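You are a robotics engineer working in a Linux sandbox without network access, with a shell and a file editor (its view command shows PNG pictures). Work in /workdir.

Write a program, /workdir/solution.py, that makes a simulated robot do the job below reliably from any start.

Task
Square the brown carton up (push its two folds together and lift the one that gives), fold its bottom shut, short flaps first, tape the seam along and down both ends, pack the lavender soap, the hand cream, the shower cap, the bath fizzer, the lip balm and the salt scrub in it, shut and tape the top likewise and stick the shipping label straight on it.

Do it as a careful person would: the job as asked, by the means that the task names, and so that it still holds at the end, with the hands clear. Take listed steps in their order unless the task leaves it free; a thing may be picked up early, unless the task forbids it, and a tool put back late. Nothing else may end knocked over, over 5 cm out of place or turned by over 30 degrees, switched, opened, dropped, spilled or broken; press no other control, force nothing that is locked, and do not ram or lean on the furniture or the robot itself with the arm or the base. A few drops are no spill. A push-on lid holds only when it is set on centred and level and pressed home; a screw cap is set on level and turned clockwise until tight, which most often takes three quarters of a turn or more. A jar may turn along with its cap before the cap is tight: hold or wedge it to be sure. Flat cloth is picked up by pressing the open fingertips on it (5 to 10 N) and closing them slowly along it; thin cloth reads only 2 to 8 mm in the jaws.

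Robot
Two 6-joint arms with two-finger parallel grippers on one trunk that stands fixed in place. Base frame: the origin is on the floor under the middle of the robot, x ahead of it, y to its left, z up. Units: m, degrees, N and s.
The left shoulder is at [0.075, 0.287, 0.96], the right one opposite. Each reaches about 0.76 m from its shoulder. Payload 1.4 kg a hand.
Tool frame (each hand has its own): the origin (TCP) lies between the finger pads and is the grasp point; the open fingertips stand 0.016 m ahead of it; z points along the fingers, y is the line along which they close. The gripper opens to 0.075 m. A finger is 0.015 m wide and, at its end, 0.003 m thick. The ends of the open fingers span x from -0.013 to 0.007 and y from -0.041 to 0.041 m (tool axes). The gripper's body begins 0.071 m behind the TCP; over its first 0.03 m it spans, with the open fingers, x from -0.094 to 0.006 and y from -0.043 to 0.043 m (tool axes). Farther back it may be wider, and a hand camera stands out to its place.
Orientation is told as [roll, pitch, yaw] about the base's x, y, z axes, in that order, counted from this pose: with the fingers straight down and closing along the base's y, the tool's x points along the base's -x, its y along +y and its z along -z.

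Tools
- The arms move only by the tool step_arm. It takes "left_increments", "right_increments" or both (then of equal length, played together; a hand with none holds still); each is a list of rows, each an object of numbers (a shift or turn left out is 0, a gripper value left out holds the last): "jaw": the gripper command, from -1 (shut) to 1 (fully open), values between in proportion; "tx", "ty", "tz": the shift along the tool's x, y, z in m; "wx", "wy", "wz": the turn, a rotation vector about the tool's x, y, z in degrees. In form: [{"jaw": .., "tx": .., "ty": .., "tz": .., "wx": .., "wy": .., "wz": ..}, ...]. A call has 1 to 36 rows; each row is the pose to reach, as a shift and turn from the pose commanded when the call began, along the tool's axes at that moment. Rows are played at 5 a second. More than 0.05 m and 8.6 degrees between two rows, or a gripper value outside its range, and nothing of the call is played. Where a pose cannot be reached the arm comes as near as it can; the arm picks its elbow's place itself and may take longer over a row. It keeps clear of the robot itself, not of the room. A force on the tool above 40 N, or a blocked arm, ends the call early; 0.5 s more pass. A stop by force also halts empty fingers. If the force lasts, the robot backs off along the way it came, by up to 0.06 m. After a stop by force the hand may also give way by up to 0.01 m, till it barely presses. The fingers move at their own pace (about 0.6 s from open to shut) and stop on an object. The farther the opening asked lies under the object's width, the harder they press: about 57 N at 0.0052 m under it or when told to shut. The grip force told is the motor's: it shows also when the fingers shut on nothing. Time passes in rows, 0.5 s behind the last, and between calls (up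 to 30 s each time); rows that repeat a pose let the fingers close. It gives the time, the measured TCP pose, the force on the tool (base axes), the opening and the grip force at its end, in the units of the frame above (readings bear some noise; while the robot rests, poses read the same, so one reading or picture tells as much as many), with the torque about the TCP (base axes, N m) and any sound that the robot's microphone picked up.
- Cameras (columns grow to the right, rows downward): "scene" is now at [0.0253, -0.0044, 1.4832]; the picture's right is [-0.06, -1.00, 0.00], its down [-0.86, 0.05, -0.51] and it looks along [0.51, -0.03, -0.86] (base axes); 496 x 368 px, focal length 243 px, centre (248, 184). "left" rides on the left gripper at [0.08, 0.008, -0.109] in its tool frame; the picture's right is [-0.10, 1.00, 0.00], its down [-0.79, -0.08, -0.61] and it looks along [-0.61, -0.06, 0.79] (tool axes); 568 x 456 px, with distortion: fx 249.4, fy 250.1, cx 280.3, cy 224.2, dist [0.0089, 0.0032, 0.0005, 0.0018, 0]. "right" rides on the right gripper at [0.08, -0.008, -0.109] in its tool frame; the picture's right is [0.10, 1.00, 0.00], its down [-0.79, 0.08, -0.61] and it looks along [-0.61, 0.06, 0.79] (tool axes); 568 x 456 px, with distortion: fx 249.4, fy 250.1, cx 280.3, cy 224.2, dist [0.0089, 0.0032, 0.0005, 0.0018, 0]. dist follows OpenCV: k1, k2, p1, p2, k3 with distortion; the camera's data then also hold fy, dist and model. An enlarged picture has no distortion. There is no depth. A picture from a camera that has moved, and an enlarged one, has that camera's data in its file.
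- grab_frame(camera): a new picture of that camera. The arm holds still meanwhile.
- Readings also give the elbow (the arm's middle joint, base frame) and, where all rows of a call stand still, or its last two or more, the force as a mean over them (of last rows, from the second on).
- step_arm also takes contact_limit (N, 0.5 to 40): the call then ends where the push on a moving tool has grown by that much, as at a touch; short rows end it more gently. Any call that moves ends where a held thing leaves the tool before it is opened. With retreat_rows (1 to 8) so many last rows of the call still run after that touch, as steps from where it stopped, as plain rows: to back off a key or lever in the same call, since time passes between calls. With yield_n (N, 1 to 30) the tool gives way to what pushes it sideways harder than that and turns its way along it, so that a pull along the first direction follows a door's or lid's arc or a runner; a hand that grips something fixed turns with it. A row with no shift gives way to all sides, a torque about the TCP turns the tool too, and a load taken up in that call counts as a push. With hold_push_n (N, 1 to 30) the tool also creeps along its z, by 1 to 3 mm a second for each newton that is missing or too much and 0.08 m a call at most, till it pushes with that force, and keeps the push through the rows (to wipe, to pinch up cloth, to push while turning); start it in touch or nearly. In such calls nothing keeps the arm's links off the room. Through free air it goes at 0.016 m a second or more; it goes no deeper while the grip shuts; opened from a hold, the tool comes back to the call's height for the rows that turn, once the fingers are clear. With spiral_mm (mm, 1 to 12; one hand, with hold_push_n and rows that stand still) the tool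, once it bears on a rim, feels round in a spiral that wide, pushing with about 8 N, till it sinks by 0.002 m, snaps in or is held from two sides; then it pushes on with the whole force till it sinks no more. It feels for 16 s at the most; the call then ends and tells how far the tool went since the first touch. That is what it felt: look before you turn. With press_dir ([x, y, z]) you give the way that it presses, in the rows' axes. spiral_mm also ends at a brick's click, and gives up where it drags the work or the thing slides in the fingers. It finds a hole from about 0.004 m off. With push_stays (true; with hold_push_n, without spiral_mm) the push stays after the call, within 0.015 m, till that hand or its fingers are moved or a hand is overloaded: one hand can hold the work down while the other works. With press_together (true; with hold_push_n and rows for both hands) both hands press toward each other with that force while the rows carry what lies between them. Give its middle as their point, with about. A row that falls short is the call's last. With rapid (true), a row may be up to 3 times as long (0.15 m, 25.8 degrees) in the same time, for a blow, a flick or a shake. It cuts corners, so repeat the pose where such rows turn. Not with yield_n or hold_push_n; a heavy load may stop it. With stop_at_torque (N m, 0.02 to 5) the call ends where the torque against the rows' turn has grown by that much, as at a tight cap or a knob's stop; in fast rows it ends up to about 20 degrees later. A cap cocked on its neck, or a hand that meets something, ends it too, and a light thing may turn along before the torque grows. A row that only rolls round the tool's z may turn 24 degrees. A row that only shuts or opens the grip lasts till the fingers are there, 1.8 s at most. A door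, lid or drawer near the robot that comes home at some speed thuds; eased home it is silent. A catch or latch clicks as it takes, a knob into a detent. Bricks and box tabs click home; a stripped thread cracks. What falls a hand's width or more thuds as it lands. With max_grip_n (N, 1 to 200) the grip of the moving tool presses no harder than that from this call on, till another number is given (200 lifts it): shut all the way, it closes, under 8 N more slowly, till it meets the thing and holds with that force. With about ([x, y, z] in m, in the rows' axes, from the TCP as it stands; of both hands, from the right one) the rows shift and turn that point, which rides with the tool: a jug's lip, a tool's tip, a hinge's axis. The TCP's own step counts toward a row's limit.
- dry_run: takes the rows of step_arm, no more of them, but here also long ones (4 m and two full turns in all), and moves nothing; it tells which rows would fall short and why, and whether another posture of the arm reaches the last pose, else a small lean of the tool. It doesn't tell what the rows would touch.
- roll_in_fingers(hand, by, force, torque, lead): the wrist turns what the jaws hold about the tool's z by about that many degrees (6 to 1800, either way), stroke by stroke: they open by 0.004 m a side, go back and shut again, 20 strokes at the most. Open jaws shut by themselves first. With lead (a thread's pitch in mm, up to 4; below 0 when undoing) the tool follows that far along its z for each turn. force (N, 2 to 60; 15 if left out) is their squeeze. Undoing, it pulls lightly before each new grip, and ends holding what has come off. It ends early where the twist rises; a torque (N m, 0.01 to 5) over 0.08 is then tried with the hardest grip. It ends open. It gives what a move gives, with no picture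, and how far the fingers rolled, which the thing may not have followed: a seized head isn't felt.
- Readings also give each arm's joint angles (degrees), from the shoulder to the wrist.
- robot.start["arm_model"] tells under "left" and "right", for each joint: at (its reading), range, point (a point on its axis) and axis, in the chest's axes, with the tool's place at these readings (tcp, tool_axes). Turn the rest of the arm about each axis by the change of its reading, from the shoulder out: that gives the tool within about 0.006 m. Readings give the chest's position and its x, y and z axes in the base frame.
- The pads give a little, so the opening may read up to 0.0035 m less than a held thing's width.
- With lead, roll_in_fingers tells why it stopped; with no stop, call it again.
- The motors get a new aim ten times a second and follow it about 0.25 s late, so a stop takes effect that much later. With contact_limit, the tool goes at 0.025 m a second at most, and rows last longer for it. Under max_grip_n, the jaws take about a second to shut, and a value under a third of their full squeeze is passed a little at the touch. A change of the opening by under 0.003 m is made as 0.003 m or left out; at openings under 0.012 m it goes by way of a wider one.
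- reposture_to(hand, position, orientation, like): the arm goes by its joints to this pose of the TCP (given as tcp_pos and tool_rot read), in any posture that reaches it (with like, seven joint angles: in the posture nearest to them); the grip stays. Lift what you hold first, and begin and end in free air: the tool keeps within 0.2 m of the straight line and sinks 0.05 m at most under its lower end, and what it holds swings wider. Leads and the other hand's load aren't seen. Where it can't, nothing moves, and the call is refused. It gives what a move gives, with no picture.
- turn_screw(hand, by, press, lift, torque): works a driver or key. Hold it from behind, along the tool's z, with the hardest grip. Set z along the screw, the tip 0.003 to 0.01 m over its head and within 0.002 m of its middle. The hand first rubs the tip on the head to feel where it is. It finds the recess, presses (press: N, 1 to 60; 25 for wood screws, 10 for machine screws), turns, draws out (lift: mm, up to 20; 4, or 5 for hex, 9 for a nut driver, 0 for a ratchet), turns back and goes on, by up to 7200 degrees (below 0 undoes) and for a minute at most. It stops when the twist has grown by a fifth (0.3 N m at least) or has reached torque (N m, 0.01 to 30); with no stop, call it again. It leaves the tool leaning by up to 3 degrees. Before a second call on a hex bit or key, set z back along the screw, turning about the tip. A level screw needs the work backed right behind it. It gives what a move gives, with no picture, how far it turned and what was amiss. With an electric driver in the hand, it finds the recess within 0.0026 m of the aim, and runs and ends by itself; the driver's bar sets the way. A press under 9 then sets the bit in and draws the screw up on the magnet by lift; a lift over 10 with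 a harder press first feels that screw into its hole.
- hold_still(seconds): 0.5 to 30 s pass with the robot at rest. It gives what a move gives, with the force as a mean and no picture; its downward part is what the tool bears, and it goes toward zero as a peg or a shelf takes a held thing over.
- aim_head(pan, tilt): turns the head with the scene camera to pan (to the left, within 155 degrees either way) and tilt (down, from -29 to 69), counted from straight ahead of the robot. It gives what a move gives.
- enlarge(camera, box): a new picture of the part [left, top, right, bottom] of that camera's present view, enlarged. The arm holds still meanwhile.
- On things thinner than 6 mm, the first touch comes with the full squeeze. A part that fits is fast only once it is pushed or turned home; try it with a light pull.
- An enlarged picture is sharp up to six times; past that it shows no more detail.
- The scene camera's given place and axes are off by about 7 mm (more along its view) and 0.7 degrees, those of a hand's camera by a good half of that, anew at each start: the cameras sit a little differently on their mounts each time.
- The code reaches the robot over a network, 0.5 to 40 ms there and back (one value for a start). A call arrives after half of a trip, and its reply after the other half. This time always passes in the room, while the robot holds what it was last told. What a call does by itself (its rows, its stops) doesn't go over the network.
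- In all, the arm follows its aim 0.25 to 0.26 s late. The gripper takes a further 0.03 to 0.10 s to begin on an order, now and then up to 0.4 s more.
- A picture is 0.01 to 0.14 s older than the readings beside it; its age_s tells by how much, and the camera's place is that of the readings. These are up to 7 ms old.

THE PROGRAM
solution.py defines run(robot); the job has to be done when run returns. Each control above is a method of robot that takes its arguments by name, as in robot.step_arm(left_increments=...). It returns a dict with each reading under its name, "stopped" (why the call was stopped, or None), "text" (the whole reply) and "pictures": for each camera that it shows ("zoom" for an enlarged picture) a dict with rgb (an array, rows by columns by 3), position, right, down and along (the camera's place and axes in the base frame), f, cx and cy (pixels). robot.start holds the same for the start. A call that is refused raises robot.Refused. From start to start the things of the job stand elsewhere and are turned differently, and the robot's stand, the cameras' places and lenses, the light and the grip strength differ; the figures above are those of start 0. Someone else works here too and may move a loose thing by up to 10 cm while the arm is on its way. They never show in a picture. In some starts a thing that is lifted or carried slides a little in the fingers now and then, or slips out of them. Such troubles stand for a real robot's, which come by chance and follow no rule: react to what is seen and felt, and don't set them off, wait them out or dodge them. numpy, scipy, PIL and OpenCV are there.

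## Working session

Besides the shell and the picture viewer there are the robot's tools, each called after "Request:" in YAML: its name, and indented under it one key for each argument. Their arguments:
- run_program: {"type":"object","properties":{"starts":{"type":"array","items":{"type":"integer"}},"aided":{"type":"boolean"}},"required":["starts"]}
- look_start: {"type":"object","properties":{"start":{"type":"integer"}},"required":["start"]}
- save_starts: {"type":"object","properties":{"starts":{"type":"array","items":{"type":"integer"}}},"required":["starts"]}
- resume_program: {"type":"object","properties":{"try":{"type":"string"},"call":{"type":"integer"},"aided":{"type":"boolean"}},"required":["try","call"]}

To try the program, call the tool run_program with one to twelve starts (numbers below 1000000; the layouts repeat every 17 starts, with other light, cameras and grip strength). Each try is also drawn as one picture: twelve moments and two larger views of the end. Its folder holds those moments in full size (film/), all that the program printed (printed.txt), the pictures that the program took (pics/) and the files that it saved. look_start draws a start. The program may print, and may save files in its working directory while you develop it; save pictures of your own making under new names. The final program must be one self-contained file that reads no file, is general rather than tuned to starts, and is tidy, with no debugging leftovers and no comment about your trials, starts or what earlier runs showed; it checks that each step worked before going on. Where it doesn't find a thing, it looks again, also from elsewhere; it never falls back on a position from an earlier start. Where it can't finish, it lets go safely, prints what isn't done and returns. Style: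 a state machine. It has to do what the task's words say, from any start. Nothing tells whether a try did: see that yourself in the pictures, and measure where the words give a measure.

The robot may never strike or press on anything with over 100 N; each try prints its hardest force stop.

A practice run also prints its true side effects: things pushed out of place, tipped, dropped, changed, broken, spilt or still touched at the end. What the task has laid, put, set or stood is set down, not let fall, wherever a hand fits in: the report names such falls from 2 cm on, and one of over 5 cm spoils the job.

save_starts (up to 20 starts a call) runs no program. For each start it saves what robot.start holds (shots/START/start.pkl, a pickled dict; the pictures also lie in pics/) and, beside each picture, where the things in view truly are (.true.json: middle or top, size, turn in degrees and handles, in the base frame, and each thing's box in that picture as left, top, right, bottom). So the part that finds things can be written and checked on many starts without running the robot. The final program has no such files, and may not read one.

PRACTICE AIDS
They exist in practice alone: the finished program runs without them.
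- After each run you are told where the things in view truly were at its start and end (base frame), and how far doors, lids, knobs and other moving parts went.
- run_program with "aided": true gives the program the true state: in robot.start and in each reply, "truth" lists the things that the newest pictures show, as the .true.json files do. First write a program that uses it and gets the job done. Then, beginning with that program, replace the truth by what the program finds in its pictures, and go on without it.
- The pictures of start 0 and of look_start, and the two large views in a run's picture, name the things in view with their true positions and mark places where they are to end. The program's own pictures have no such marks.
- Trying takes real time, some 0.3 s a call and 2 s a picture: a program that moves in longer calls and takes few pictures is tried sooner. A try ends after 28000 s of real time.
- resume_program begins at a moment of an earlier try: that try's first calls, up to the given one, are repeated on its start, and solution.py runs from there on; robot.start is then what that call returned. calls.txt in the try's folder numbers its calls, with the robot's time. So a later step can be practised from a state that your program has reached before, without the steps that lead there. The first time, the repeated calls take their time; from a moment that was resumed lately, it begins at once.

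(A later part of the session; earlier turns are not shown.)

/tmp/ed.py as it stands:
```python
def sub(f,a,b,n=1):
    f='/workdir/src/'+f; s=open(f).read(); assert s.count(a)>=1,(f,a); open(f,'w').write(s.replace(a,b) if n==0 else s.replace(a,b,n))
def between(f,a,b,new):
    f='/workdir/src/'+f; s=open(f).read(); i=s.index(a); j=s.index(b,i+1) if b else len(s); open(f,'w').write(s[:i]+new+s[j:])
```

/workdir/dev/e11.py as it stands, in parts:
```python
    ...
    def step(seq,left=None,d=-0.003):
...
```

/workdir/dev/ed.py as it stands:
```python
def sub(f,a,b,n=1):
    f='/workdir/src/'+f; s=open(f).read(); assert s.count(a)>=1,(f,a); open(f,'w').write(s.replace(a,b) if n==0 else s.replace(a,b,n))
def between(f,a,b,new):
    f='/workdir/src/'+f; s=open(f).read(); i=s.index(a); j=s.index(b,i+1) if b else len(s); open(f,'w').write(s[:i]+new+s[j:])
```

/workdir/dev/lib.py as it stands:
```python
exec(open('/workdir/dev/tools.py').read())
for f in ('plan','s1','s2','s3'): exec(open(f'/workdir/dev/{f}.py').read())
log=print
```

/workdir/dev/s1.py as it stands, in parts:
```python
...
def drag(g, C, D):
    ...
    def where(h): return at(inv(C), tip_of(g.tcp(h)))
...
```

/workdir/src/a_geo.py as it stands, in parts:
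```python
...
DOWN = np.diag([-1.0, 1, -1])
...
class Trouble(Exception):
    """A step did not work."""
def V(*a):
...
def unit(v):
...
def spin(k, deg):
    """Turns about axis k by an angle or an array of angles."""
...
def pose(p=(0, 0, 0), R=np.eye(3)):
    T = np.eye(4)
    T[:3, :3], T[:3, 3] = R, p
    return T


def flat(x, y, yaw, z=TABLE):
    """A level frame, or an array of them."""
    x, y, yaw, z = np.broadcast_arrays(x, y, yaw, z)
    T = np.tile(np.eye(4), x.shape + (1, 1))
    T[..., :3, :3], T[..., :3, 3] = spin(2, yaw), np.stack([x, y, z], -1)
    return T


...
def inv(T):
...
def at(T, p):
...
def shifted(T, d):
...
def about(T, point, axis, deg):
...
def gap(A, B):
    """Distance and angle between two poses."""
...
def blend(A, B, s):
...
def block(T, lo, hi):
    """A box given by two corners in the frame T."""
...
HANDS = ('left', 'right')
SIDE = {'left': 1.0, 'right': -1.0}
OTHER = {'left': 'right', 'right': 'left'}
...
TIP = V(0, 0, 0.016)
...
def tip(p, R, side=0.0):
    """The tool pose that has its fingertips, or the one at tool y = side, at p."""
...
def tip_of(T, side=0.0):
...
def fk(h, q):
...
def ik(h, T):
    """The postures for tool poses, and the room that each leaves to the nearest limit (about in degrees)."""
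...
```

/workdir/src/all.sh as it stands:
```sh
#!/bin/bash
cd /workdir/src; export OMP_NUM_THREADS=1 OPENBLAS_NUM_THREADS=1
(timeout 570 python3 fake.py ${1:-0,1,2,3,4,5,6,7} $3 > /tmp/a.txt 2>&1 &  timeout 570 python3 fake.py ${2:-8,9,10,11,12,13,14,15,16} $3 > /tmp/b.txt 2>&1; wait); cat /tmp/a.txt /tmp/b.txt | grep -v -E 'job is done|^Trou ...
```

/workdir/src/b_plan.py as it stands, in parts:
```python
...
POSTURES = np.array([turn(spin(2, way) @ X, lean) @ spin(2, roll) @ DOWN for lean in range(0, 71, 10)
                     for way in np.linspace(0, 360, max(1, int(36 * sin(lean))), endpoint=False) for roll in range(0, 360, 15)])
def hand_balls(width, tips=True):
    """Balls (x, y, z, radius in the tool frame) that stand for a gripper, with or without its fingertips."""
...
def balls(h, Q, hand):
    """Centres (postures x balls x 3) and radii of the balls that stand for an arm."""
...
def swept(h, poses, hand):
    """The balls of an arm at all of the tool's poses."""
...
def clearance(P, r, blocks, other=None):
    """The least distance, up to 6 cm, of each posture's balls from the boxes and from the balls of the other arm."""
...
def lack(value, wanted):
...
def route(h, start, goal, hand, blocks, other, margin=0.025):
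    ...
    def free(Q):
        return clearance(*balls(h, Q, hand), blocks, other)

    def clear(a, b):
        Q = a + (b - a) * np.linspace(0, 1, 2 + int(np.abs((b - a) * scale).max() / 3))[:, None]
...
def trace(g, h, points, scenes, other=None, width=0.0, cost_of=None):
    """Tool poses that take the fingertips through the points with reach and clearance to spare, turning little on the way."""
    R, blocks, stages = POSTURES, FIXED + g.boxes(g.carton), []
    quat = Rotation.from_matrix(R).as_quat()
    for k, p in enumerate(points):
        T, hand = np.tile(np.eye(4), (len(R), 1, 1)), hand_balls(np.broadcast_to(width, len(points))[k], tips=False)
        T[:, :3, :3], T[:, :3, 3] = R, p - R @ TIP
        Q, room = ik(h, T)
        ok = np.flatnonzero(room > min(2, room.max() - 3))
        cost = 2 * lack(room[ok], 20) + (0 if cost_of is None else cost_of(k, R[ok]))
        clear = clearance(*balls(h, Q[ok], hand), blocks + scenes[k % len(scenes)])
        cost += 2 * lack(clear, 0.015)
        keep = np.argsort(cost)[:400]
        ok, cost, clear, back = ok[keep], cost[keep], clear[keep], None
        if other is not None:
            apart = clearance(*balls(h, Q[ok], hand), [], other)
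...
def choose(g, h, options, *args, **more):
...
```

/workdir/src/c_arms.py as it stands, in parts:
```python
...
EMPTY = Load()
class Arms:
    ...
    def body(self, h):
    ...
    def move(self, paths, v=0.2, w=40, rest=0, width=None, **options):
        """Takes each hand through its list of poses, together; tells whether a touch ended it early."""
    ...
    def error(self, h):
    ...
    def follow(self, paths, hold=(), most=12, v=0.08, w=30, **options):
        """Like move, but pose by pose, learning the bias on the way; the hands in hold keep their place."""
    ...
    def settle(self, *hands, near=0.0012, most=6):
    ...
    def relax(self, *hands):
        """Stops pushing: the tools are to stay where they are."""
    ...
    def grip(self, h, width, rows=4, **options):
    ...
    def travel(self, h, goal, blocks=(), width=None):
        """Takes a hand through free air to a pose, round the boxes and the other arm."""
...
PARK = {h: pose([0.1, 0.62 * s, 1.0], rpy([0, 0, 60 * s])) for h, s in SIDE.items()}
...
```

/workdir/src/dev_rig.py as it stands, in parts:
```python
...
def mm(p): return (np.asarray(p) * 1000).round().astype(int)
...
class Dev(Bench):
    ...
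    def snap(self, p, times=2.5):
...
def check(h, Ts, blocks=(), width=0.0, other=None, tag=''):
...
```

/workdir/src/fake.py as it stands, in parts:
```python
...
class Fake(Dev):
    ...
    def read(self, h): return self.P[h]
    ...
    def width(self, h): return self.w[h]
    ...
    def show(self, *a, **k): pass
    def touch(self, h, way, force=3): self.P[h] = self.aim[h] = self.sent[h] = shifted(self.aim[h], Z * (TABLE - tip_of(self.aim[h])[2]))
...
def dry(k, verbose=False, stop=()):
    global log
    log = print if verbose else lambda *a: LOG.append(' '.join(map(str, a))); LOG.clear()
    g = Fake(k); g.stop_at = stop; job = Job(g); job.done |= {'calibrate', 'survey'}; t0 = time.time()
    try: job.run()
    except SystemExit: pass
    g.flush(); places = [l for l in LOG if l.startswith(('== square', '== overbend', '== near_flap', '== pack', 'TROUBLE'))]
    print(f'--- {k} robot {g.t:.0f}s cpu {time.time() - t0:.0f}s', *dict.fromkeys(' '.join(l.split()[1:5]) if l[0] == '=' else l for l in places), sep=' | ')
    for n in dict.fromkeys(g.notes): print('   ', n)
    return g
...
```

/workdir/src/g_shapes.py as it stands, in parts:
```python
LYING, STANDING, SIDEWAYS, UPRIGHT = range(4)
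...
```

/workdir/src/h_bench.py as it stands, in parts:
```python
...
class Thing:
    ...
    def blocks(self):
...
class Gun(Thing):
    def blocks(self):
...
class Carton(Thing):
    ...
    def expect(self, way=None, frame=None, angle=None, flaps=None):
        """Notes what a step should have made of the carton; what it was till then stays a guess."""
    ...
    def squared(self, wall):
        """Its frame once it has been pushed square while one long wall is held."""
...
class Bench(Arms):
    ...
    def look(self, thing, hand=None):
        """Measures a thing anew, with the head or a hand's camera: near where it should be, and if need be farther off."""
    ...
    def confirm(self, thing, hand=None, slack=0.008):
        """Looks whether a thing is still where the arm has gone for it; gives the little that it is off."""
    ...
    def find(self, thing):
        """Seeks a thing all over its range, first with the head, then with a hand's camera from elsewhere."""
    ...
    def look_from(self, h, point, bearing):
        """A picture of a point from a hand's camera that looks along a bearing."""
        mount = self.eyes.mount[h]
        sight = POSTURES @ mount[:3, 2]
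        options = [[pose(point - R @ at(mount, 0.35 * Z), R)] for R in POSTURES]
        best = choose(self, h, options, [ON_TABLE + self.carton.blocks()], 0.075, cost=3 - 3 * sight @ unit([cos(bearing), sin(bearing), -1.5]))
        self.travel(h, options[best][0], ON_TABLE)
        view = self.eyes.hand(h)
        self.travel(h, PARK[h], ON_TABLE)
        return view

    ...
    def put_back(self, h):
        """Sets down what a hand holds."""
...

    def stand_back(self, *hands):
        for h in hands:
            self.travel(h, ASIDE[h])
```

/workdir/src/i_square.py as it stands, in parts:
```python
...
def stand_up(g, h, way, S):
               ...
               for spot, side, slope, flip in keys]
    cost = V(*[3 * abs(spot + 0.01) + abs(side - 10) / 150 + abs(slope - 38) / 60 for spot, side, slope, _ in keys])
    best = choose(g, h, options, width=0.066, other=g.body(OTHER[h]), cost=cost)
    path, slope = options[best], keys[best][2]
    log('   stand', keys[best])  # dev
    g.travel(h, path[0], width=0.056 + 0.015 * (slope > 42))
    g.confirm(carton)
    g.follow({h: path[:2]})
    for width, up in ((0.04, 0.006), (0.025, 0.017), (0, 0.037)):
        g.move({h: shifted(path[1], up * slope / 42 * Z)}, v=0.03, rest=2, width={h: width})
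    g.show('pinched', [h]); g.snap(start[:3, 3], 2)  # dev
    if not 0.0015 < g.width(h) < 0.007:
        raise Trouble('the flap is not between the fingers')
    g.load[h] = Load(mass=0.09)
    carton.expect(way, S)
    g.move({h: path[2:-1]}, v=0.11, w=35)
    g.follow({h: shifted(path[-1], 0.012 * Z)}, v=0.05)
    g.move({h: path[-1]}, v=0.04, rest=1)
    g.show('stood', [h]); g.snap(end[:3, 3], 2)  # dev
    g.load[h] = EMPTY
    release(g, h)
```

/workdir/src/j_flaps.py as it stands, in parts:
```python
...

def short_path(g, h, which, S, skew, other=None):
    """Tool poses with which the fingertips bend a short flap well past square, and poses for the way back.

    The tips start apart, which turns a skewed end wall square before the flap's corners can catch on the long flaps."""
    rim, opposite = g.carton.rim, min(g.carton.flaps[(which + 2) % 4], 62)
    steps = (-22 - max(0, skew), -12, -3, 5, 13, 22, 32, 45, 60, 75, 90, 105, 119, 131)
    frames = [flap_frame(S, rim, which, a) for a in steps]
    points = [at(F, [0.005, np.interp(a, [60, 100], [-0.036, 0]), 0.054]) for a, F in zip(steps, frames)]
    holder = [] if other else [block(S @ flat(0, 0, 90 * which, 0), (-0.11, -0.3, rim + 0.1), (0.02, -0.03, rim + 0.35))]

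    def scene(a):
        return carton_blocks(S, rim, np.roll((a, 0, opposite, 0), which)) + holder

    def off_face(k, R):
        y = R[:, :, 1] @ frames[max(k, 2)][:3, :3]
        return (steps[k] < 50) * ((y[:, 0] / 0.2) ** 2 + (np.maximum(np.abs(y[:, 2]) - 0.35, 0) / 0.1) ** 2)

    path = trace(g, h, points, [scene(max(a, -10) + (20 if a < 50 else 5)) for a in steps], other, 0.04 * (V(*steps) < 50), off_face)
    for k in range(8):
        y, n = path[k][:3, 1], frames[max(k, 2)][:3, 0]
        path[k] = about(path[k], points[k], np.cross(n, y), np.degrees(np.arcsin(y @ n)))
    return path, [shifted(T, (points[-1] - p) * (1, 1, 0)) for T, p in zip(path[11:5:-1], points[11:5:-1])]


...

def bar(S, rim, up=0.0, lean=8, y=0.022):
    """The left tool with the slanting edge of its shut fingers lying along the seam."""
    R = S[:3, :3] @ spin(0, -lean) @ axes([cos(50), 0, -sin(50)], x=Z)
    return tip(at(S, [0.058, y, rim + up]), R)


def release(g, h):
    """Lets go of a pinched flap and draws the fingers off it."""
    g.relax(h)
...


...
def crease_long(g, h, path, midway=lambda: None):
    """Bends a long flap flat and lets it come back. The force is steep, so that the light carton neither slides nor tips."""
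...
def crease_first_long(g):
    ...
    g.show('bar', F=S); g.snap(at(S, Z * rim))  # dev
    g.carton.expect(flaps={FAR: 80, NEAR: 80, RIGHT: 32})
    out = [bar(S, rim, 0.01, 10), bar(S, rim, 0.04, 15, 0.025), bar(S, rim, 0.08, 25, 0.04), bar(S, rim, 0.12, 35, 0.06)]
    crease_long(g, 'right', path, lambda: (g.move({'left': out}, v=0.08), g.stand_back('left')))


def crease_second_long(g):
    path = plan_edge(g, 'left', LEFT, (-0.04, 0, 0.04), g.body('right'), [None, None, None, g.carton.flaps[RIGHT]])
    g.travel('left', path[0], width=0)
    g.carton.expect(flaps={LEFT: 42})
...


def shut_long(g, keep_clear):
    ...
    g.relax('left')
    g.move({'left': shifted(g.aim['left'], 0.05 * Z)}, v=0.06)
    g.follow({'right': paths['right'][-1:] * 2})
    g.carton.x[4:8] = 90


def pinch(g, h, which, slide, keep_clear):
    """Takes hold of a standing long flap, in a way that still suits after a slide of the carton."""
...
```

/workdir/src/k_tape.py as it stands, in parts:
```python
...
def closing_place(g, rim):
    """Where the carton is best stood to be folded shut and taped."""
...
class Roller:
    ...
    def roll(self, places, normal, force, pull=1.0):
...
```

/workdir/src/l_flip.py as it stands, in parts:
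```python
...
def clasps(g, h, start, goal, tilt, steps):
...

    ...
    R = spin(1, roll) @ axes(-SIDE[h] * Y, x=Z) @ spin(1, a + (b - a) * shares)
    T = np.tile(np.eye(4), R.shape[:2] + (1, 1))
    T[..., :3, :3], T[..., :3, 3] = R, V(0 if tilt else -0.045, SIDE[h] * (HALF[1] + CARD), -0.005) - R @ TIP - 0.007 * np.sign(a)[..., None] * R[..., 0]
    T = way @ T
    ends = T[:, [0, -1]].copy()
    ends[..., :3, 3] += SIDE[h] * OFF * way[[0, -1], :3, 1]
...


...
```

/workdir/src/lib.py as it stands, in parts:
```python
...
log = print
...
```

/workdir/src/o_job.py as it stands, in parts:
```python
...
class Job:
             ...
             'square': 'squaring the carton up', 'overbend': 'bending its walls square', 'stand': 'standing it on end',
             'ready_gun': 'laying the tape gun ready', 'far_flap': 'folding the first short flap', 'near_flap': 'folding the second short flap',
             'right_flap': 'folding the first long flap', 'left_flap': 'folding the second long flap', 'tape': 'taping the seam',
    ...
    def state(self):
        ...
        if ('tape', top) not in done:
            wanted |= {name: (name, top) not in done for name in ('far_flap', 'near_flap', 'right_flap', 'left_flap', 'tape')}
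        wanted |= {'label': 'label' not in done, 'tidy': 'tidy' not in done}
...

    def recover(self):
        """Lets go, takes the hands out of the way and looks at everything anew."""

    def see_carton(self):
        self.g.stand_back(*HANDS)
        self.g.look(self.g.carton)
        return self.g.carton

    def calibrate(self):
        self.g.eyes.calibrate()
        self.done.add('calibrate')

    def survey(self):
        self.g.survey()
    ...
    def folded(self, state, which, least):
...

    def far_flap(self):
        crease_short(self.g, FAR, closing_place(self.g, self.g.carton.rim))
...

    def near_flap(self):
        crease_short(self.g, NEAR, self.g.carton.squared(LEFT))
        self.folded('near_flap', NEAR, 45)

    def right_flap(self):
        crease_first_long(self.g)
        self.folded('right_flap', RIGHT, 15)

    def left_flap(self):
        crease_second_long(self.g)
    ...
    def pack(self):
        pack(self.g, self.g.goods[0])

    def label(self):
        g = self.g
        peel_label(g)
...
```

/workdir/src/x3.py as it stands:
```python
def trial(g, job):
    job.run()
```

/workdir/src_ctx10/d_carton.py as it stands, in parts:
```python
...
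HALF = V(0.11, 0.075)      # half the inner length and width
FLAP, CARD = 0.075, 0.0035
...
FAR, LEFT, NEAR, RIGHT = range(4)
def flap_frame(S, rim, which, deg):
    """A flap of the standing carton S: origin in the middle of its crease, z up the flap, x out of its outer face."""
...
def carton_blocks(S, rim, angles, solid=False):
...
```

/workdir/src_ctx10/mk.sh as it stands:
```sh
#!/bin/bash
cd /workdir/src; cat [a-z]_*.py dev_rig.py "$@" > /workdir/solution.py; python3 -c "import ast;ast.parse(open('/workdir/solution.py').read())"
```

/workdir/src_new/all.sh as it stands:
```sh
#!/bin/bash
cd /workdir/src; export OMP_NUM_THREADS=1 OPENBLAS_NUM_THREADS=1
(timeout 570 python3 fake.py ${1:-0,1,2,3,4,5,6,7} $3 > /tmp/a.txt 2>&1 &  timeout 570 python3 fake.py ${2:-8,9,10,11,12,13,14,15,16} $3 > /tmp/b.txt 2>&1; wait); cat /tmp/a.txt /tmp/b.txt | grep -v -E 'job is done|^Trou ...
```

```bash
cd /workdir/src; cat > /tmp/e.py <<'E'
exec(open('/tmp/ed.py').read())
between('j_flaps.py','def short_path','def bar(','''SHORT = {-22: 0, -12: 0, -3: 1, 5: 4, 13: 5, 22: 5, 32: 5, 45: 4, 60: 3, 75: 3, 90: 3, 105: 3, 119: 3, 131: 3}   # a short flap's angles and forces


def short_path(g, h, which, S, other=None):
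    """Tool poses and openings with which the fingertips bend a short flap well past square, and poses for the way back.

    While nothing else keeps the carton square, the tips start apart: they turn the skewed end wall square
    before the flap's corners can catch on the long flaps."""
    carton, steps = g.carton, V(*SHORT)
    rim, opposite = carton.rim, min(carton.flaps[(which + 2) % 4], 62)
    steps[0] -= max(0, 90 - carton.angle)
    widths = 0.032 * (steps < 50) * (carton.way == STANDING and opposite < 45)
    frames = [flap_frame(S, rim, which, a) for a in steps]
    points = [at(F, [0.005, np.interp(a, (65, 110), (-0.04, 0)), np.interp(a, (75, 105), (0.057, 0.054))]) for a, F in zip(steps, frames)]
    holder = [] if other else [block(S @ flat(0, 0, 90 * which, 0), (-0.11, -0.3, rim + 0.1), (0.02, -0.03, rim + 0.35))]
    scenes = [carton_blocks(S, rim, np.roll((max(a, -10) + (20 if a < 50 else 5), 0, opposite, 0), which)) + holder for a in steps]

    def off_face(k, R):
        y = R[:, :, 1] @ frames[max(k, 2)][:3, :3]
        return (widths[k] > 0) * ((y[:, 0] / 0.2) ** 2 + (y[:, 2] / 0.3) ** 2)

    path = trace(g, h, points, scenes, other, widths, off_face)
    for k in np.flatnonzero(widths):
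        y, n = path[k][:3, 1], frames[max(k, 2)][:3, 0]
        path[k] = about(path[k], points[k], np.cross(n, y), np.degrees(np.arcsin(y @ n)))
    return path, widths, [shifted(T, (points[-1] - p) * (1, 1, 0)) for T, p in zip(path[11:5:-1], points[11:5:-1])]


def crease_short(g, which, goal):
    """One hand holds a long flap, and by it slides the carton to the goal; the other bends a short flap so far that it stays half shut."""
    carton, (h, holder, wall) = g.carton, ('left', 'right', RIGHT) if which == FAR else ('right', 'left', LEFT)
    slide = goal @ inv(carton.squared(wall))
    pinch(g, holder, wall, slide, swept(h, short_path(g, h, which, goal)[0][1::2], hand_balls(0.02)))
    if np.any(gap(goal, carton.squared(wall)) > (0.015, 5)):
        g.push[holder] = np.zeros(3)
        g.follow({holder: [blend(pose(), slide, s) @ g.aim[holder] for s in (0.25, 0.5, 0.75, 1, 1)]}, v=0.05, w=20, most=5)
        g.relax(holder)
        g.push[holder] = -3 * Z
        carton.expect(frame=slide @ carton.frame)
        g.look(carton)
    S = carton.squared(wall)
    path, widths, back = short_path(g, h, which, S, g.body(holder))
    check(h, path[:8], width=widths[0], other=g.body(holder))  # dev
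    g.travel(h, path[0], width=widths[0])
    g.settle(h)
    carton.expect(frame=S, angle=90 if carton.way == UPRIGHT else 88, flaps={which: 67})
    for k, (deg, force) in list(enumerate(SHORT.items()))[1:]:
        if widths[k] < widths[k - 1]:
            g.grip(h, 0)
        g.drag[h] = -force * flap_frame(S, carton.rim, which, deg)[:3, 0]
        g.follow({h: path[k]}, hold=[holder], most=6)
        if deg in (13, 45, 60, 75, 105, 131): g.show(deg, F=S)  # dev
        if deg in (32, 131): g.snap(at(S, Z * carton.rim))  # dev
        if np.linalg.norm(g.error(h)) > 0.022:
            g.relax(*HANDS)
            g.move({h: path[k - 1::-1]}, v=0.08)
            raise Trouble('the flap is caught')
    g.relax(*HANDS)
    g.move({h: back}, v=0.1)
    g.stand_back(h)
    release(g, holder)


''')
sub('o_job.py',"'far_flap': 'folding the first short flap', 'near_flap': 'folding the second short flap'","'near_flap': 'folding the first short flap', 'far_flap': 'folding the second short flap'")
sub('o_job.py',"('far_flap', 'near_flap', 'right_flap'","('near_flap', 'far_flap', 'right_flap'")
between('o_job.py','    def far_flap','    def right_flap','''    def near_flap(self):
        crease_short(self.g, NEAR, closing_place(self.g, self.g.carton.rim))
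        self.folded('near_flap', NEAR, 45)

    def far_flap(self):
        crease_short(self.g, FAR, closing_place(self.g, self.g.carton.rim))
        self.folded('far_flap', FAR, 55)

''')
sub('i_square.py','''    for width, up in ((0.04, 0.006), (0.025, 0.017), (0, 0.037)):
        g.move({h: shifted(path[1], up * slope / 42 * Z)}, v=0.03, rest=2, width={h: width})''','''    for width, ahead, up in ((0.04, 0.001, 0.006), (0.025, 0.004, 0.017), (0, 0.008, 0.033)):
        g.move({h: shifted(path[1], slope / 42 * (ahead * start[:3, 0] + up * Z))}, v=0.03, rest=2, width={h: width})''')
sub('i_square.py','''    g.follow({h: shifted(path[-1], 0.012 * Z)}, v=0.05)
    g.move({h: path[-1]}, v=0.04, rest=1)
''','''    g.follow({h: [shifted(path[-1], up * Z) for up in (0.024, 0.02)]}, v=0.05)
    g.move({h: shifted(path[-1], -0.006 * Z)}, v=0.025, contact_limit=7)
''')
between('o_job.py','    def recover','    def see_carton','''    def recover(self):
        """Lets go, takes the hands out of the way and looks at everything anew."""
        g = self.g
        for step, *args in ((g.relax, *HANDS), (g.let_go, 'right'), (g.let_go, 'left'), (g.clear_away, 'right'), (g.clear_away, 'left'), (g.review,)):
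            for _ in range(2):
                try:
                    step(*args)
                    break
                except (Trouble, g.robot.Refused) as trouble:
                    print(f'Trouble while starting afresh: {trouble}')
                    log('TROUBLE recover', step.__name__, trouble)  # dev

''')
sub('h_bench.py','''    def stand_back(self, *hands):''','''    def let_go(self, h):
        """Frees a hand from the carton, or from what has slipped from it, and backs it off the way that is most open."""
        load = self.load[h]
        if load is not EMPTY and (not load.thing or self.width(h) < 0.008):
            if self.width(h) > 0.0015:
                self.touch(h, -0.12 * Z, 7)
            self.things += [load.thing] * bool(load.thing)
            self.load[h] = EMPTY
        self.relax(h)
        if self.load[h] is EMPTY and self.last[h + '_finger_force'] > 3 and self.width(h) > 0.0015:
            self.grip(h, self.width(h) + 0.015, max_grip_n=200)
        T, hand = self.aim[h], np.r_[hand_balls(self.width(h)), self.load[h].balls]
        ways = [unit(up * Z - T[:3, 2] + 0.7 * side) for up in (0, 1, 5) for side in (0 * X, -X, X, -Y, Y)]
        options = [[shifted(T, d * way) for d in (0.02, 0.06)] for way in ways]
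        self.move({h: options[choose(self, h, options, [self.carton.blocks()], other=self.body(OTHER[h]), hand=hand)]}, v=0.06)

    def clear_away(self, h):
        if self.load[h].thing:
            self.put_back(h)
        self.travel(h, PARK[h])

    def review(self):
        for thing in list(self.things):
            try:
                self.look(thing)
            except Trouble:
                self.find(thing)

    def stand_back(self, *hands):''')
sub('h_bench.py',"options = [[pose(point - R @ at(mount, 0.35 * Z), R)] for R in POSTURES]","options = [[pose(point - R @ at(mount, 0.4 * Z), R)] for R in POSTURES]")
sub('h_bench.py',"cost=3 - 3 * sight @ unit","cost=1 - sight @ unit")
sub('j_flaps.py',"out = [bar(S, rim, 0.01, 10), bar(S, rim, 0.04, 15, 0.025), bar(S, rim, 0.08, 25, 0.04), bar(S, rim, 0.12, 35, 0.06)]","out = [bar(S, rim, 0.01, 10), bar(S, rim, 0.04, 17, 0.03), bar(S, rim, 0.08, 29, 0.05), bar(S, rim, 0.12, 40, 0.08)]")
sub('fake.py',"'== near_flap'","'== far_flap'")
E
python3 /tmp/e.py && python3 fake.py 11 v right_flap | sed -n '/near_flap/,$p'; ./all.sh
```

```text
== near_flap 404 29 32 77 0 0 0 0
   trace right 2.8 31/32 35/29 36/22 37/17 38/12 39/11 40/10 50/7 50/18 48/15 45/15 53/12 60/10 47/11
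   choose pinch left 3 room 31 clear 60 apart -5
   pinch (np.float64(-0.08), -40, -90)
   trace right 8.9 31/32 35/29 36/22 37/17 26/16 27/13 28/11 28/7 37/19 36/15 44/14 53/12 50/7 60/6
   check  right room [30. 34. 36. 37. 27. 29. 30. 31.] apart [60 45 37 30 27 21 13  3]
   choose release left 6 room 22 clear 60 apart 60
== far_flap 390 20 32 88 0 0 67 0
   trace left 1.0 16/25 18/15 19/16 20/19 21/22 23/25 25/28 28/27 31/17 37/14 28/12 19/21 22/14 32/14
   choose pinch right 60 room 42 clear 60 apart 39
   pinch (np.float64(-0.039999999999999994), 30, 90)
   trace left 0.6 17/25 18/15 19/16 20/19 22/22 23/25 26/28 28/32 32/17 37/20 29/22 29/18 32/14 33/14
   check  left room [17. 18. 19. 20. 22. 23. 26. 28.] apart [53 47 43 41 40 40 38 39]
   choose release right 6 room 34 clear 60 apart 60
== right_flap 388 19 32 88 67 0 67 0
--- 11 robot 179s cpu 3s
    near_flap: l apart 3@crease_short «follow({h: path[k]}, hold=[holder], most», r apart 3@crease_short «follow({h: path[k]}, hold=[holder], most»
--- 0 | square 416 177 -0 | overbend 415 102 -0 | far_flap 429 12 34 | pack^ 399 -44 31 | far_flap^ 429 12 34
    near_flap: l apart 6@crease_short , r apart 6@crease_short 
    right_flap: l apart 5@<lambda> 
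    tape: l apart 10@travel:take_gun 
    near_flap^: l apart 6@pinch 
    right_flap^: l apart 7@<lambda> 
    tape^: l room 1@travel:tape , l apart 15@tape 
--- 1 | square 458 125 -7 | overbend 451 65 -7 | far_flap 401 19 32 | pack^ 371 -12 30 | far_flap^ 407 15 33
    near_flap: l apart 3@crease_short , r apart 3@crease_short 
    tape: l apart 12@travel:take_gun 
    near_flap^: l apart 5@pinch 
    tape^: l apart 11@travel:take_gun , r apart 14@step_aside 
--- 2 | square 391 225 -11 | overbend 376 151 -11 | far_flap 381 54 33 | pack^ 332 21 30 | far_flap^ 403 66 34
    overbend: l room 2@overbend 
    tape: l apart 8@travel:take_gun 
    near_flap^: l apart 5@pinch 
    tape^: l apart 7@travel:take_gun , r apart 14@step_aside 
--- 3 | square 342 214 3 | overbend 345 139 3 | far_flap 375 77 33 | pack^ 317 38 17 | far_flap^ 406 84 37
    pack^: r clear 3@pack/robot 
    near_flap^: l apart 5@pinch 
    tape^: l apart 7@travel:take_gun 
--- 4 | square 338 81 2 | overbend 341 -39 2 | far_flap 390 20 32 | pack^ 364 -6 30 | far_flap^ 408 -5 31
    stand: r clear 4@stand_up/robot 
    near_flap: l apart 3@crease_short , r apart 3@crease_short 
    tape: l apart 11@tape , r apart 14@step_aside 
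    near_flap^: l apart -1@crease_short 
    right_flap^: l apart 14@<lambda> 
    tape^: l apart 11@tape , r apart 14@step_aside 
--- 5 | square 450 137 -8 | overbend 437 48 -8 | far_flap 429 11 34 | pack^ 398 -31 25 | far_flap^ 429 11 34
    near_flap: l apart 6@crease_short , r apart 6@crease_short 
    right_flap: l apart 5@<lambda> 
    tape: l apart 15@tape 
    near_flap^: l apart 5@pinch 
    right_flap^: l apart 7@<lambda> 
    tape^: l apart 5@travel:take_gun 
--- 6 | square 422 97 -2 | overbend 421 82 -2 | far_flap 427 7 34 | pack^ 398 -42 32 | far_flap^ 427 7 34
    near_flap: l apart 6@crease_short , r apart 6@crease_short 
    tape: l apart 15@tape 
    near_flap^: l apart 5@pinch 
    tape^: l apart 6@travel:take_gun 
--- 7 | square 417 171 -1 | overbend 417 96 -1 | far_flap 429 11 34 | pack^ 399 -26 38 | far_flap^ 429 11 34
    square: l clear 4@push_folds/tape gun 
    near_flap: l apart 6@crease_short , r apart 6@crease_short 
    right_flap: l apart 5@<lambda> 
    tape: l apart 8@travel:take_gun 
    near_flap^: l apart 5@pinch 
    right_flap^: l apart 7@<lambda> 
    tape^: l apart 13@travel:take_gun 
--- 8 | square 402 104 10 | overbend 405 90 10 | far_flap 390 20 32 | pack^ 364 -6 30 | far_flap^ 407 15 33
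    near_flap: l apart 3@crease_short , r apart 3@crease_short 
    tape: l room -28@travel:tape , l apart 3@travel:take_gun , r apart 14@step_aside 
    near_flap^: l apart 5@pinch 
    tape^: l apart 11@tape , r apart 14@step_aside 
--- 9 | square 346 165 1 | overbend 346 165 1 | far_flap 390 20 32 | pack^ 338 16 26 | far_flap^ 407 15 33
    near_flap: l apart 3@crease_short , r apart 3@crease_short 
    tape: l room -29@travel:tape , l apart 3@travel:take_gun , r apart 14@step_aside 
    near_flap^: l apart -3@crease_short 
    tape^: l apart 11@tape , r apart 14@step_aside 
--- 10 | square 379 126 7 | overbend 381 111 7 | far_flap 390 20 32 | pack^ 363 -6 31 | far_flap^ 407 15 33
    near_flap: l apart 3@crease_short , r apart 3@crease_short 
    tape: l apart 11@tape , r apart 14@step_aside 
    near_flap^: l apart 5@pinch 
    tape^: l apart 11@travel:take_gun , r apart 14@step_aside 
--- 11 | square 383 115 15 | overbend 387 100 15 | far_flap 390 20 32 | pack^ 364 -6 30 | far_flap^ 407 15 33
    near_flap: l apart 3@crease_short , r apart 3@crease_short 
    tape: l apart 11@tape , r apart 14@step_aside 
    near_flap^: l apart 5@pinch 
    tape^: l apart 11@travel:take_gun , r apart 14@step_aside 
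--- 12 | square 417 207 -6 | overbend 407 117 -6 | far_flap 396 60 33 | pack^ 356 13 12 | far_flap^ 407 70 36
    right_flap: l apart 7@<lambda> 
    tape: l apart 11@travel:take_gun 
    near_flap^: l apart 5@pinch 
    right_flap^: l apart 7@<lambda> 
    tape^: l apart 13@travel:take_gun 
--- 13 | square 375 200 -2 | overbend 372 140 -2 | far_flap 386 51 33 | pack^ 326 28 23 | far_flap^ 407 52 35
    tape: l apart 15@tape 
    near_flap^: l apart 5@pinch 
    tape^: l apart 11@tape , r apart 14@step_aside 
--- 14 | square 417 213 -7 | overbend 407 123 -7 | far_flap 403 35 33 | pack^ 372 4 37 | far_flap^ 407 38 34
    tape: l apart 8@travel:take_gun 
    near_flap^: l apart 5@pinch 
    tape^: l apart 11@travel:take_gun , r apart 14@step_aside 
--- 15 | square 334 265 1 | overbend 338 115 1 | far_flap 377 119 37 | pack^ 371 -19 32 | far_flap^ 407 15 33
    square: l clear -7@push_folds/tape gun 
    stand: r clear 2@stand_up/robot 
    right_flap: l apart 7@<lambda> 
    pack^: r clear -6@pack/tray 
    pack^: r clear -16@pick/robot 
    pack^: r clear -41@pick/robot 
    near_flap^: l apart 5@pinch 
    tape^: l apart 9@travel:take_gun , r apart 14@step_aside 
--- 16 | square 426 134 0 | overbend 426 89 0 | far_flap 429 12 34 | pack^ 399 -44 31 | far_flap^ 429 12 34
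    near_flap: l apart 6@crease_short , r apart 6@crease_short 
    right_flap: l apart 5@<lambda> 
    tape: l apart 12@travel:take_gun 
    near_flap^: l apart 5@pinch 
    right_flap^: l apart 7@<lambda> 
    tape^: l apart 12@travel:take_gun 
```

```bash
cd /workdir/src; cat > /tmp/e.py <<'E'
exec(open('/tmp/ed.py').read())
sub('j_flaps.py',"(y[:, 2] / 0.3) ** 2)","(np.maximum(np.abs(y[:, 2]) - 0.35, 0) / 0.1) ** 2)")
sub('j_flaps.py',"(-0.04, 0))","(-0.038, 0))")
between('j_flaps.py',"    out = [bar(S, rim, 0.01, 10)","\n\ndef crease_second_long",'''    def leave():
        options = [[shifted(bar(S, rim, up, 8 + lean * up / 0.12, 0.022 + y * (up / 0.12) ** 2), -back * up * S[:3, 0]) for up in (0.01, 0.04, 0.08, 0.12)]
                   for lean in (10, 20, 30, 40) for y in (0.02, 0.04, 0.06) for back in (0, 0.25, 0.5)]
        g.move({'left': options[choose(g, 'left', options, [carton_blocks(S, rim, (None, 0, None, 52))], other=g.body('right'))]}, v=0.08)
        g.stand_back('left')

    crease_long(g, 'right', path, leave)
''')
sub('j_flaps.py',"RIGHT: 32})\n","RIGHT: 32})\n\n")
sub('j_flaps.py','''    g.move({'left': shifted(g.aim['left'], 0.05 * Z)}, v=0.06)
    g.follow({'right': paths['right'][-1:] * 2})
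    g.carton.x[4:8] = 90
''','''    g.carton.x[4:8] = 90
    g.back_off('left')
    g.follow({'right': paths['right'][-1:] * 2})
''')
sub('h_bench.py',"slipped from it, and backs it off the way that is most open.","slipped from it.")
sub('h_bench.py','''max_grip_n=200)
        T, hand = self.aim[h]''','''max_grip_n=200)
        self.back_off(h)

    def back_off(self, h):
        """Draws a hand back and up, the way that is most open."""
        T, hand = self.aim[h]''')
sub('h_bench.py',"for up in (0, 1, 5) for side","for up in (0, 0.7, 2, 6) for side")
sub('b_plan.py','''        return clearance(*balls(h, Q, hand), blocks, other)

    def clear''','''        same, room = ik(h, fk(h, np.atleast_2d(Q)))
        return np.where((room > -1) & (np.abs(same - Q).max(-1) < 1), clearance(*balls(h, Q, hand), blocks, other), -1)

    def clear''')
sub('a_geo.py','''    T = np.eye(4)
    T[:3, :3], T[:3, 3] = R, p
    return T
''','''    """A pose, or an array of them."""
    T = np.tile(np.eye(4), np.shape(p)[:-1] + (1, 1))
    T[..., :3, :3], T[..., :3, 3] = R, p
    return T
''')
sub('a_geo.py','''    T = np.tile(np.eye(4), x.shape + (1, 1))
    T[..., :3, :3], T[..., :3, 3] = spin(2, yaw), np.stack([x, y, z], -1)
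    return T
''','''    return pose(np.stack([x, y, z], -1), spin(2, yaw))
''')
sub('b_plan.py','''        T, hand = np.tile(np.eye(4), (len(R), 1, 1)), hand_balls(np.broadcast_to(width, len(points))[k], tips=False)
        T[:, :3, :3], T[:, :3, 3] = R, p - R @ TIP
''','''        T, hand = pose(p - R @ TIP, R), hand_balls(np.broadcast_to(width, len(points))[k], tips=False)
''')
sub('l_flip.py','''    T = np.tile(np.eye(4), R.shape[:2] + (1, 1))
    T[..., :3, :3], T[..., :3, 3] = R, V(0 if tilt else -0.045, SIDE[h] * (HALF[1] + CARD), -0.005) - R @ TIP - 0.007 * np.sign(a)[..., None] * R[..., 0]
    T = way @ T
''','''    T = way @ pose(V(0 if tilt else -0.045, SIDE[h] * (HALF[1] + CARD), -0.005) - R @ TIP - 0.007 * np.sign(a)[..., None] * R[..., 0], R)
''')
E
python3 /tmp/e.py && ./all.sh 0,1,2,3,4 8,9,11,12,15
```

```text
--- 0 | square 416 177 -0 | overbend 415 102 -0 | far_flap 429 12 34 | pack^ 399 -44 31 | far_flap^ 429 12 34
    near_flap: l apart 7@crease_short , r apart 7@crease_short 
    right_flap: l apart 15@leave 
    tape: l apart 15@tape 
    near_flap^: l apart 6@pinch 
    tape^: l room 1@travel:tape , l apart 15@tape 
--- 1 | square 458 125 -7 | overbend 451 65 -7 | far_flap 401 19 32 | pack^ 371 -12 30 | far_flap^ 407 15 33
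    near_flap: l apart 4@crease_short , r apart 4@crease_short 
    tape: l apart 15@tape 
    near_flap^: l apart 5@pinch 
    tape^: l apart 11@tape , r apart 14@step_aside 
--- 2 | square 391 225 -11 | overbend 376 151 -11 | far_flap 381 54 33 | pack^ 332 21 30 | far_flap^ 403 66 34
    overbend: l room 2@overbend 
    tape: l apart 15@tape 
    near_flap^: l apart 5@pinch 
    tape^: l apart 11@tape , r apart 14@step_aside 
--- 3 | square 342 214 3 | overbend 345 139 3 | far_flap 375 77 33 | pack^ 317 38 17 | far_flap^ 406 84 37
    near_flap: l apart 13@crease_short , r apart 13@crease_short 
    pack^: r clear 3@pack/robot 
    near_flap^: l apart 5@pinch 
    tape^: l apart 15@tape 
--- 4 | square 338 81 2 | overbend 341 -39 2 | far_flap 390 20 32 | pack^ 364 -6 30 | far_flap^ 408 -5 31
    stand: r clear 4@stand_up/robot 
    near_flap: l apart 4@crease_short , r apart 4@crease_short 
    tape: l apart 11@tape , r apart 14@step_aside 
    near_flap^: l apart -1@crease_short 
    tape^: l apart 11@tape , r apart 14@step_aside 
--- 8 | square 402 104 10 | overbend 405 90 10 | far_flap 390 20 32 | pack^ 364 -6 30 | far_flap^ 407 15 33
    near_flap: l apart 4@crease_short , r apart 4@crease_short 
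    tape: l apart 11@tape , r apart 14@step_aside 
    near_flap^: l apart 5@pinch 
    tape^: l apart 11@tape , r apart 14@step_aside 
--- 9 | square 346 165 1 | overbend 346 165 1 | far_flap 390 20 32 | pack^ 338 16 26 | far_flap^ 407 15 33
    near_flap: l apart 4@crease_short , r apart 4@crease_short 
    tape: l apart 11@tape , r apart 14@step_aside 
    near_flap^: l apart -3@crease_short 
    tape^: l apart 11@tape , r apart 14@step_aside 
--- 11 | square 383 115 15 | overbend 387 100 15 | far_flap 390 20 32 | pack^ 364 -6 30 | far_flap^ 407 15 33
    near_flap: l apart 4@crease_short , r apart 4@crease_short 
    tape: l apart 11@tape , r apart 14@step_aside 
    near_flap^: l apart 5@pinch 
    tape^: l apart 11@tape , r apart 14@step_aside 
--- 12 | square 417 207 -6 | overbend 407 117 -6 | far_flap 396 60 33 | pack^ 356 13 12 | far_flap^ 407 70 36
    tape: l apart 15@tape 
    near_flap^: l apart 5@pinch 
    tape^: l apart 15@tape 
--- 15 | square 334 265 1 | overbend 338 115 1 | far_flap 377 119 37 | pack^ 371 -19 32 | far_flap^ 407 15 33
    square: l clear -7@push_folds/tape gun 
    stand: r clear 2@stand_up/robot 
    near_flap: l apart 15@crease_short , r apart 15@crease_short 
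    pack^: r clear -6@pack/tray 
    pack^: r clear -16@pick/robot 
    pack^: r clear -41@pick/robot 
    near_flap^: l apart 5@pinch 
    tape^: l apart 11@tape , r apart 14@step_aside 
```

```bash
cd /workdir/src; cat > /tmp/t.py <<'E'
import sys; sys.argv=['x']; __name__='x'
exec(open('/workdir/src/fake.py').read())
g=dry(11,False,('near_flap',)); log=print
S=flat(.39,.02,32); g.carton.x[:4]=(.39,.02,32,90); rim=g.carton.rim
path=short_path(g,'right',NEAR,S)[0]
for T in path: print(mm(at(inv(S),tip_of(T))), (S[:3,:3].T@T[:3,2]).round(2),(S[:3,:3].T@T[:3,0]).round(2))
F=flap_frame(S,rim,LEFT,0)
for flip in (90,-90):
  for x in (-.095,-.08,-.06):
    out=[]
    for slope in range(-60,31,10):
        T=F @ tip([CARD / 2, x, FLAP - 0.025], spin(0, slope) @ spin(2, flip) @ DOWN); Q,room=ik('left',T)
        c=[clearance(*balls('left',Q,hand_balls(.004)),[],swept('right',[P],hand_balls(.032*(k<8))))[0] for k,P in enumerate(path)]
        out.append(f'{slope}:{room:.0f}/{min(c)*1000:.0f}@{np.argmin(c)}')
    print(flip,x,*out)
T=F @ tip([CARD / 2, -.08, FLAP - 0.025], spin(0, -40) @ spin(2, -90) @ DOWN); print((S[:3,:3].T@T[:3,2]).round(2),(S[:3,:3].T@T[:3,0]).round(2))
E
python3 /tmp/t.py
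```

```text
--- 11 robot 107s cpu 1s | square 383 115 15 | overbend 387 100 15
   trace right 2.0 42/35 44/28 45/22 46/19 47/17 48/14 49/11 50/9 50/20 48/16 45/15 53/12 60/10 47/11
[-136   38  222] [ 0.76  0.06 -0.64] [-0.65  0.06 -0.76]
[-127   38  226] [ 0.76  0.06 -0.64] [-0.65  0.06 -0.76]
[-118   38  228] [ 0.76  0.06 -0.64] [-0.65  0.06 -0.76]
[-110   38  228] [ 0.76  0.05 -0.64] [-0.65  0.07 -0.76]
[-102   38  228] [ 0.76  0.04 -0.64] [-0.65  0.08 -0.76]
[-93  38 226] [ 0.76  0.03 -0.65] [-0.65  0.08 -0.76]
[-84  38 222] [ 0.76  0.01 -0.65] [-0.65  0.07 -0.76]
[-73  38 215] [ 0.76 -0.   -0.65] [-0.65  0.06 -0.76]
[-63  38 204] [ 0.76  0.06 -0.64] [-0.65  0.06 -0.76]
[-56  30 191] [ 0.76  0.06 -0.64] [-0.65  0.06 -0.76]
[-54  17 176] [ 0.76  0.06 -0.64] [-0.65  0.06 -0.76]
[-57   4 162] [ 0.63  0.12 -0.77] [-0.78  0.08 -0.63]
[-60   0 149] [ 0.48  0.13 -0.87] [-0.88  0.07 -0.48]
[-66   0 139] [ 0.3   0.16 -0.94] [-0.95  0.06 -0.3 ]
90 -0.095 -60:12/-45@9 -50:13/-48@8 -40:12/-50@12 -30:10/-39@13 -20:7/-18@13 -10:3/11@13 0:-1/22@13 10:-5/27@13 20:-14/39@13 30:-30/55@13
90 -0.08 -60:17/-50@11 -50:17/-41@7 -40:15/-50@12 -30:12/-48@12 -20:9/-25@13 -10:6/-1@13 0:1/18@13 10:-3/20@13 20:-12/29@13 30:-25/44@13
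90 -0.06 -60:24/-62@10 -50:22/-48@9 -40:19/-51@12 -30:16/-54@12 -20:12/-37@12 -10:9/-13@13 0:4/11@13 10:-1/15@13 20:-9/19@13 30:-20/30@13
-90 -0.095 -60:31/-35@12 -50:40/-11@13 -40:32/0@7 -30:25/3@7 -20:17/11@7 -10:8/29@7 0:-1/41@13 10:-13/51@13 20:-29/60@0 30:-34/60@0
-90 -0.08 -60:30/-46@12 -50:38/-20@12 -40:31/-9@7 -30:24/-9@7 -20:17/-2@7 -10:9/15@7 0:1/39@13 10:-9/46@13 20:-25/59@13 30:-34/60@0
-90 -0.06 -60:29/-52@11 -50:34/-35@12 -40:29/-14@7 -30:23/-12@7 -20:17/-14@7 -10:10/-2@7 0:3/24@7 10:-6/42@13 20:-16/51@13 30:-34/60@0
[ 0.64 -0.   -0.77] [-0.77 -0.   -0.64]
```

```bash
cd /workdir/src; cat > /tmp/e.py <<'E'
exec(open('/tmp/ed.py').read())
between('j_flaps.py','def release','NOTCH =','')
between('j_flaps.py','def pinch',None,'''
''')
sub('j_flaps.py','SHORT = {','''def off_flap(g, h, T):
    """The pose over a flap from which the open fingers can go round it to T."""
    ends = [shifted(about(T, tip_of(T), T[:3, 1], deg), Z * 0.04) for deg in range(-30, 31, 5)]
    return ends[choose(g, h, [[blend(T, E, 0.5), E] for E in ends], width=0.035, other=g.body(OTHER[h]), cost=np.abs(np.linspace(-0.3, 0.3, 13)))]


def pinch(g, h, which, slide, keep_clear):
    """Takes hold of a standing long flap, in a way that still suits after a slide of the carton."""
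    F = flap_frame(g.carton.squared(which), g.carton.rim, which, 0)
    keys = [(x, slope, flip) for x in np.arange(-0.085, 0.04, 0.015) for slope in range(-50, 51, 5) for flip in (90, -90)]
    holds = np.array([F @ tip([CARD / 2, x, FLAP - 0.025], spin(0, slope) @ spin(2, flip) @ DOWN) for x, slope, flip in keys])
    cost = 2 * lack(ik(h, holds)[1], 12) + V(*[(x / 0.25) ** 2 + (slope / 120) ** 2 for x, slope, _ in keys])
    best = choose(g, h, (slide @ holds)[:, None], width=0.01, other=keep_clear, cost=cost)
    log('   pinch', keys[best])  # dev
    above = off_flap(g, h, holds[best])
    g.travel(h, above, width=0.035)
    moved = g.confirm(g.carton, slack=0.012)
    g.follow({h: [moved @ above, moved @ holds[best]]}, v=0.05)
    g.grip(h, 0)
    g.show('pinch', [h])  # dev
    if not 0.0015 < g.width(h) < 0.007:
        raise Trouble('the flap is not between the fingers')
    g.relax(h)
    g.push[h] = -3 * Z


def release(g, h):
    """Lets go of a pinched flap and draws the fingers off it."""
    g.relax(h)
    g.grip(h, 0.035)
    g.move({h: off_flap(g, h, g.aim[h])}, v=0.08)


SHORT = {''')
s=open('/workdir/src/j_flaps.py').read().rstrip('\n')+'\n\n\n'; open('/workdir/src/j_flaps.py','w').write(s)
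E
python3 /tmp/e.py && python3 fake.py 11 v right_flap | sed -n '/near_flap/,$p'; ./all.sh 0,1,2,3,4 8,9,11,12,15 | grep -v tape
```

```text
== near_flap 404 29 32 77 0 0 0 0
   trace right 2.0 39/45 44/28 45/22 46/19 47/17 48/14 49/11 50/9 50/20 48/16 45/15 53/12 60/10 47/11
   choose pinch left 15 room 13 clear 60 apart 12
   pinch (np.float64(-0.085), -15, -90)
   choose off_flap left 2 room 16 clear 60 apart 60
   trace right 2.5 39/45 44/28 45/22 46/19 47/17 47/14 48/13 48/11 48/22 47/18 55/17 56/16 44/13 47/11
   check  right room [39. 44. 45. 47. 48. 45. 48. 52.] apart [60 60 55 48 39 43 33 19]
   choose off_flap left 2 room 16 clear 60 apart 60
== far_flap 390 20 32 88 0 0 67 0
   trace left 1.0 17/25 18/15 19/16 20/19 22/22 24/25 26/28 29/27 32/17 37/15 28/13 19/21 22/14 32/14
   choose pinch right 112 room 30 clear 60 apart 39
   pinch (np.float64(-0.05500000000000001), 20, 90)
   choose off_flap right 5 room 28 clear 60 apart 60
   trace left 0.6 17/25 18/15 20/16 21/19 22/22 24/25 26/28 29/32 32/17 38/20 29/21 29/18 32/14 33/14
   check  left room [17. 18. 20. 21. 22. 24. 26. 29.] apart [50 44 41 40 39 40 39 40]
   choose off_flap right 5 room 28 clear 60 apart 60
== right_flap 388 19 32 88 67 0 67 0
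--- 11 robot 175s cpu 4s
--- 0 | square 416 177 -0 | overbend 415 102 -0 | far_flap 429 12 34 | pack^ 399 -44 31 | far_flap^ 429 12 34
    near_flap: l apart 11@crease_short , r apart 11@crease_short 
    right_flap: l apart 15@leave 
    near_flap^: l apart 5@pinch 
--- 1 | square 458 125 -7 | overbend 451 65 -7 | far_flap 401 19 32 | pack^ 371 -12 30 | far_flap^ 407 15 33
    near_flap^: l apart 5@pinch 
--- 2 | square 391 225 -11 | overbend 376 151 -11 | far_flap 381 54 33 | pack^ 332 21 30 | far_flap^ 403 66 34
    overbend: l room 2@overbend 
    near_flap^: l apart 5@pinch 
--- 3 | square 342 214 3 | overbend 345 139 3 | far_flap 375 77 33 | pack^ 317 38 17 | far_flap^ 406 84 37
    pack^: r clear 3@pack/robot 
    near_flap^: l apart 5@pinch 
--- 4 | square 338 81 2 | overbend 341 -39 2 | far_flap 390 20 32 | pack^ 364 -6 30 | far_flap^ 408 -5 31
    stand: r clear 4@stand_up/robot 
    near_flap^: l apart 5@pinch 
--- 8 | square 402 104 10 | overbend 405 90 10 | far_flap 390 20 32 | pack^ 364 -6 30 | far_flap^ 407 15 33
    near_flap^: l apart 5@pinch 
--- 9 | square 346 165 1 | overbend 346 165 1 | far_flap 390 20 32 | pack^ 338 16 26 | far_flap^ 407 15 33
    near_flap^: l apart 3@crease_short 
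--- 11 | square 383 115 15 | overbend 387 100 15 | far_flap 390 20 32 | pack^ 364 -6 30 | far_flap^ 407 15 33
    near_flap^: l apart 5@pinch 
--- 12 | square 417 207 -6 | overbend 407 117 -6 | far_flap 396 60 33 | pack^ 356 13 12 | far_flap^ 407 70 36
    near_flap^: l apart 4@pinch 
--- 15 | square 334 265 1 | overbend 338 115 1 | far_flap 377 119 37 | pack^ 371 -19 32 | far_flap^ 407 15 33
    stand: r clear 2@stand_up/robot 
    pack^: r clear -5@pack/tray 
    pack^: r clear -16@pick/robot 
    pack^: r clear -41@pick/robot 
    pack^: r clear -6@pack/tray 
    near_flap^: l apart 5@pinch 
```

```bash
cd /workdir/src; cat > /tmp/e.py <<'E'
exec(open('/tmp/ed.py').read())
sub('o_job.py',"        pack(self.g, self.g.goods[0])\n","        pack(self.g, self.g.goods[0])\n        if not self.g.goods:\n            self.see_carton()\n")
E
python3 /tmp/e.py; python3 fake.py 11 | cut -c1-200; ./mk.sh x3.py
```

```text
The job is done.
--- 11 robot 826s cpu 17s | square 383 115 15 | overbend 387 100 15 | far_flap 390 20 32 | pack^ 364 -6 30 | far_flap^ 407 15 33
    tape: l apart 11@tape «n.roll([(-0.07, top, 0)], (0, 1), 6, 0)», r apart 14@step_aside «move({'right': shifted(g.aim['right'], 0»
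    tape^: l apart 11@tape «n.roll([(-0.07, top, 0)], (0, 1), 6, 0)», r apart 14@step_aside «move({'right': shifted(g.aim['right'], 0»
```

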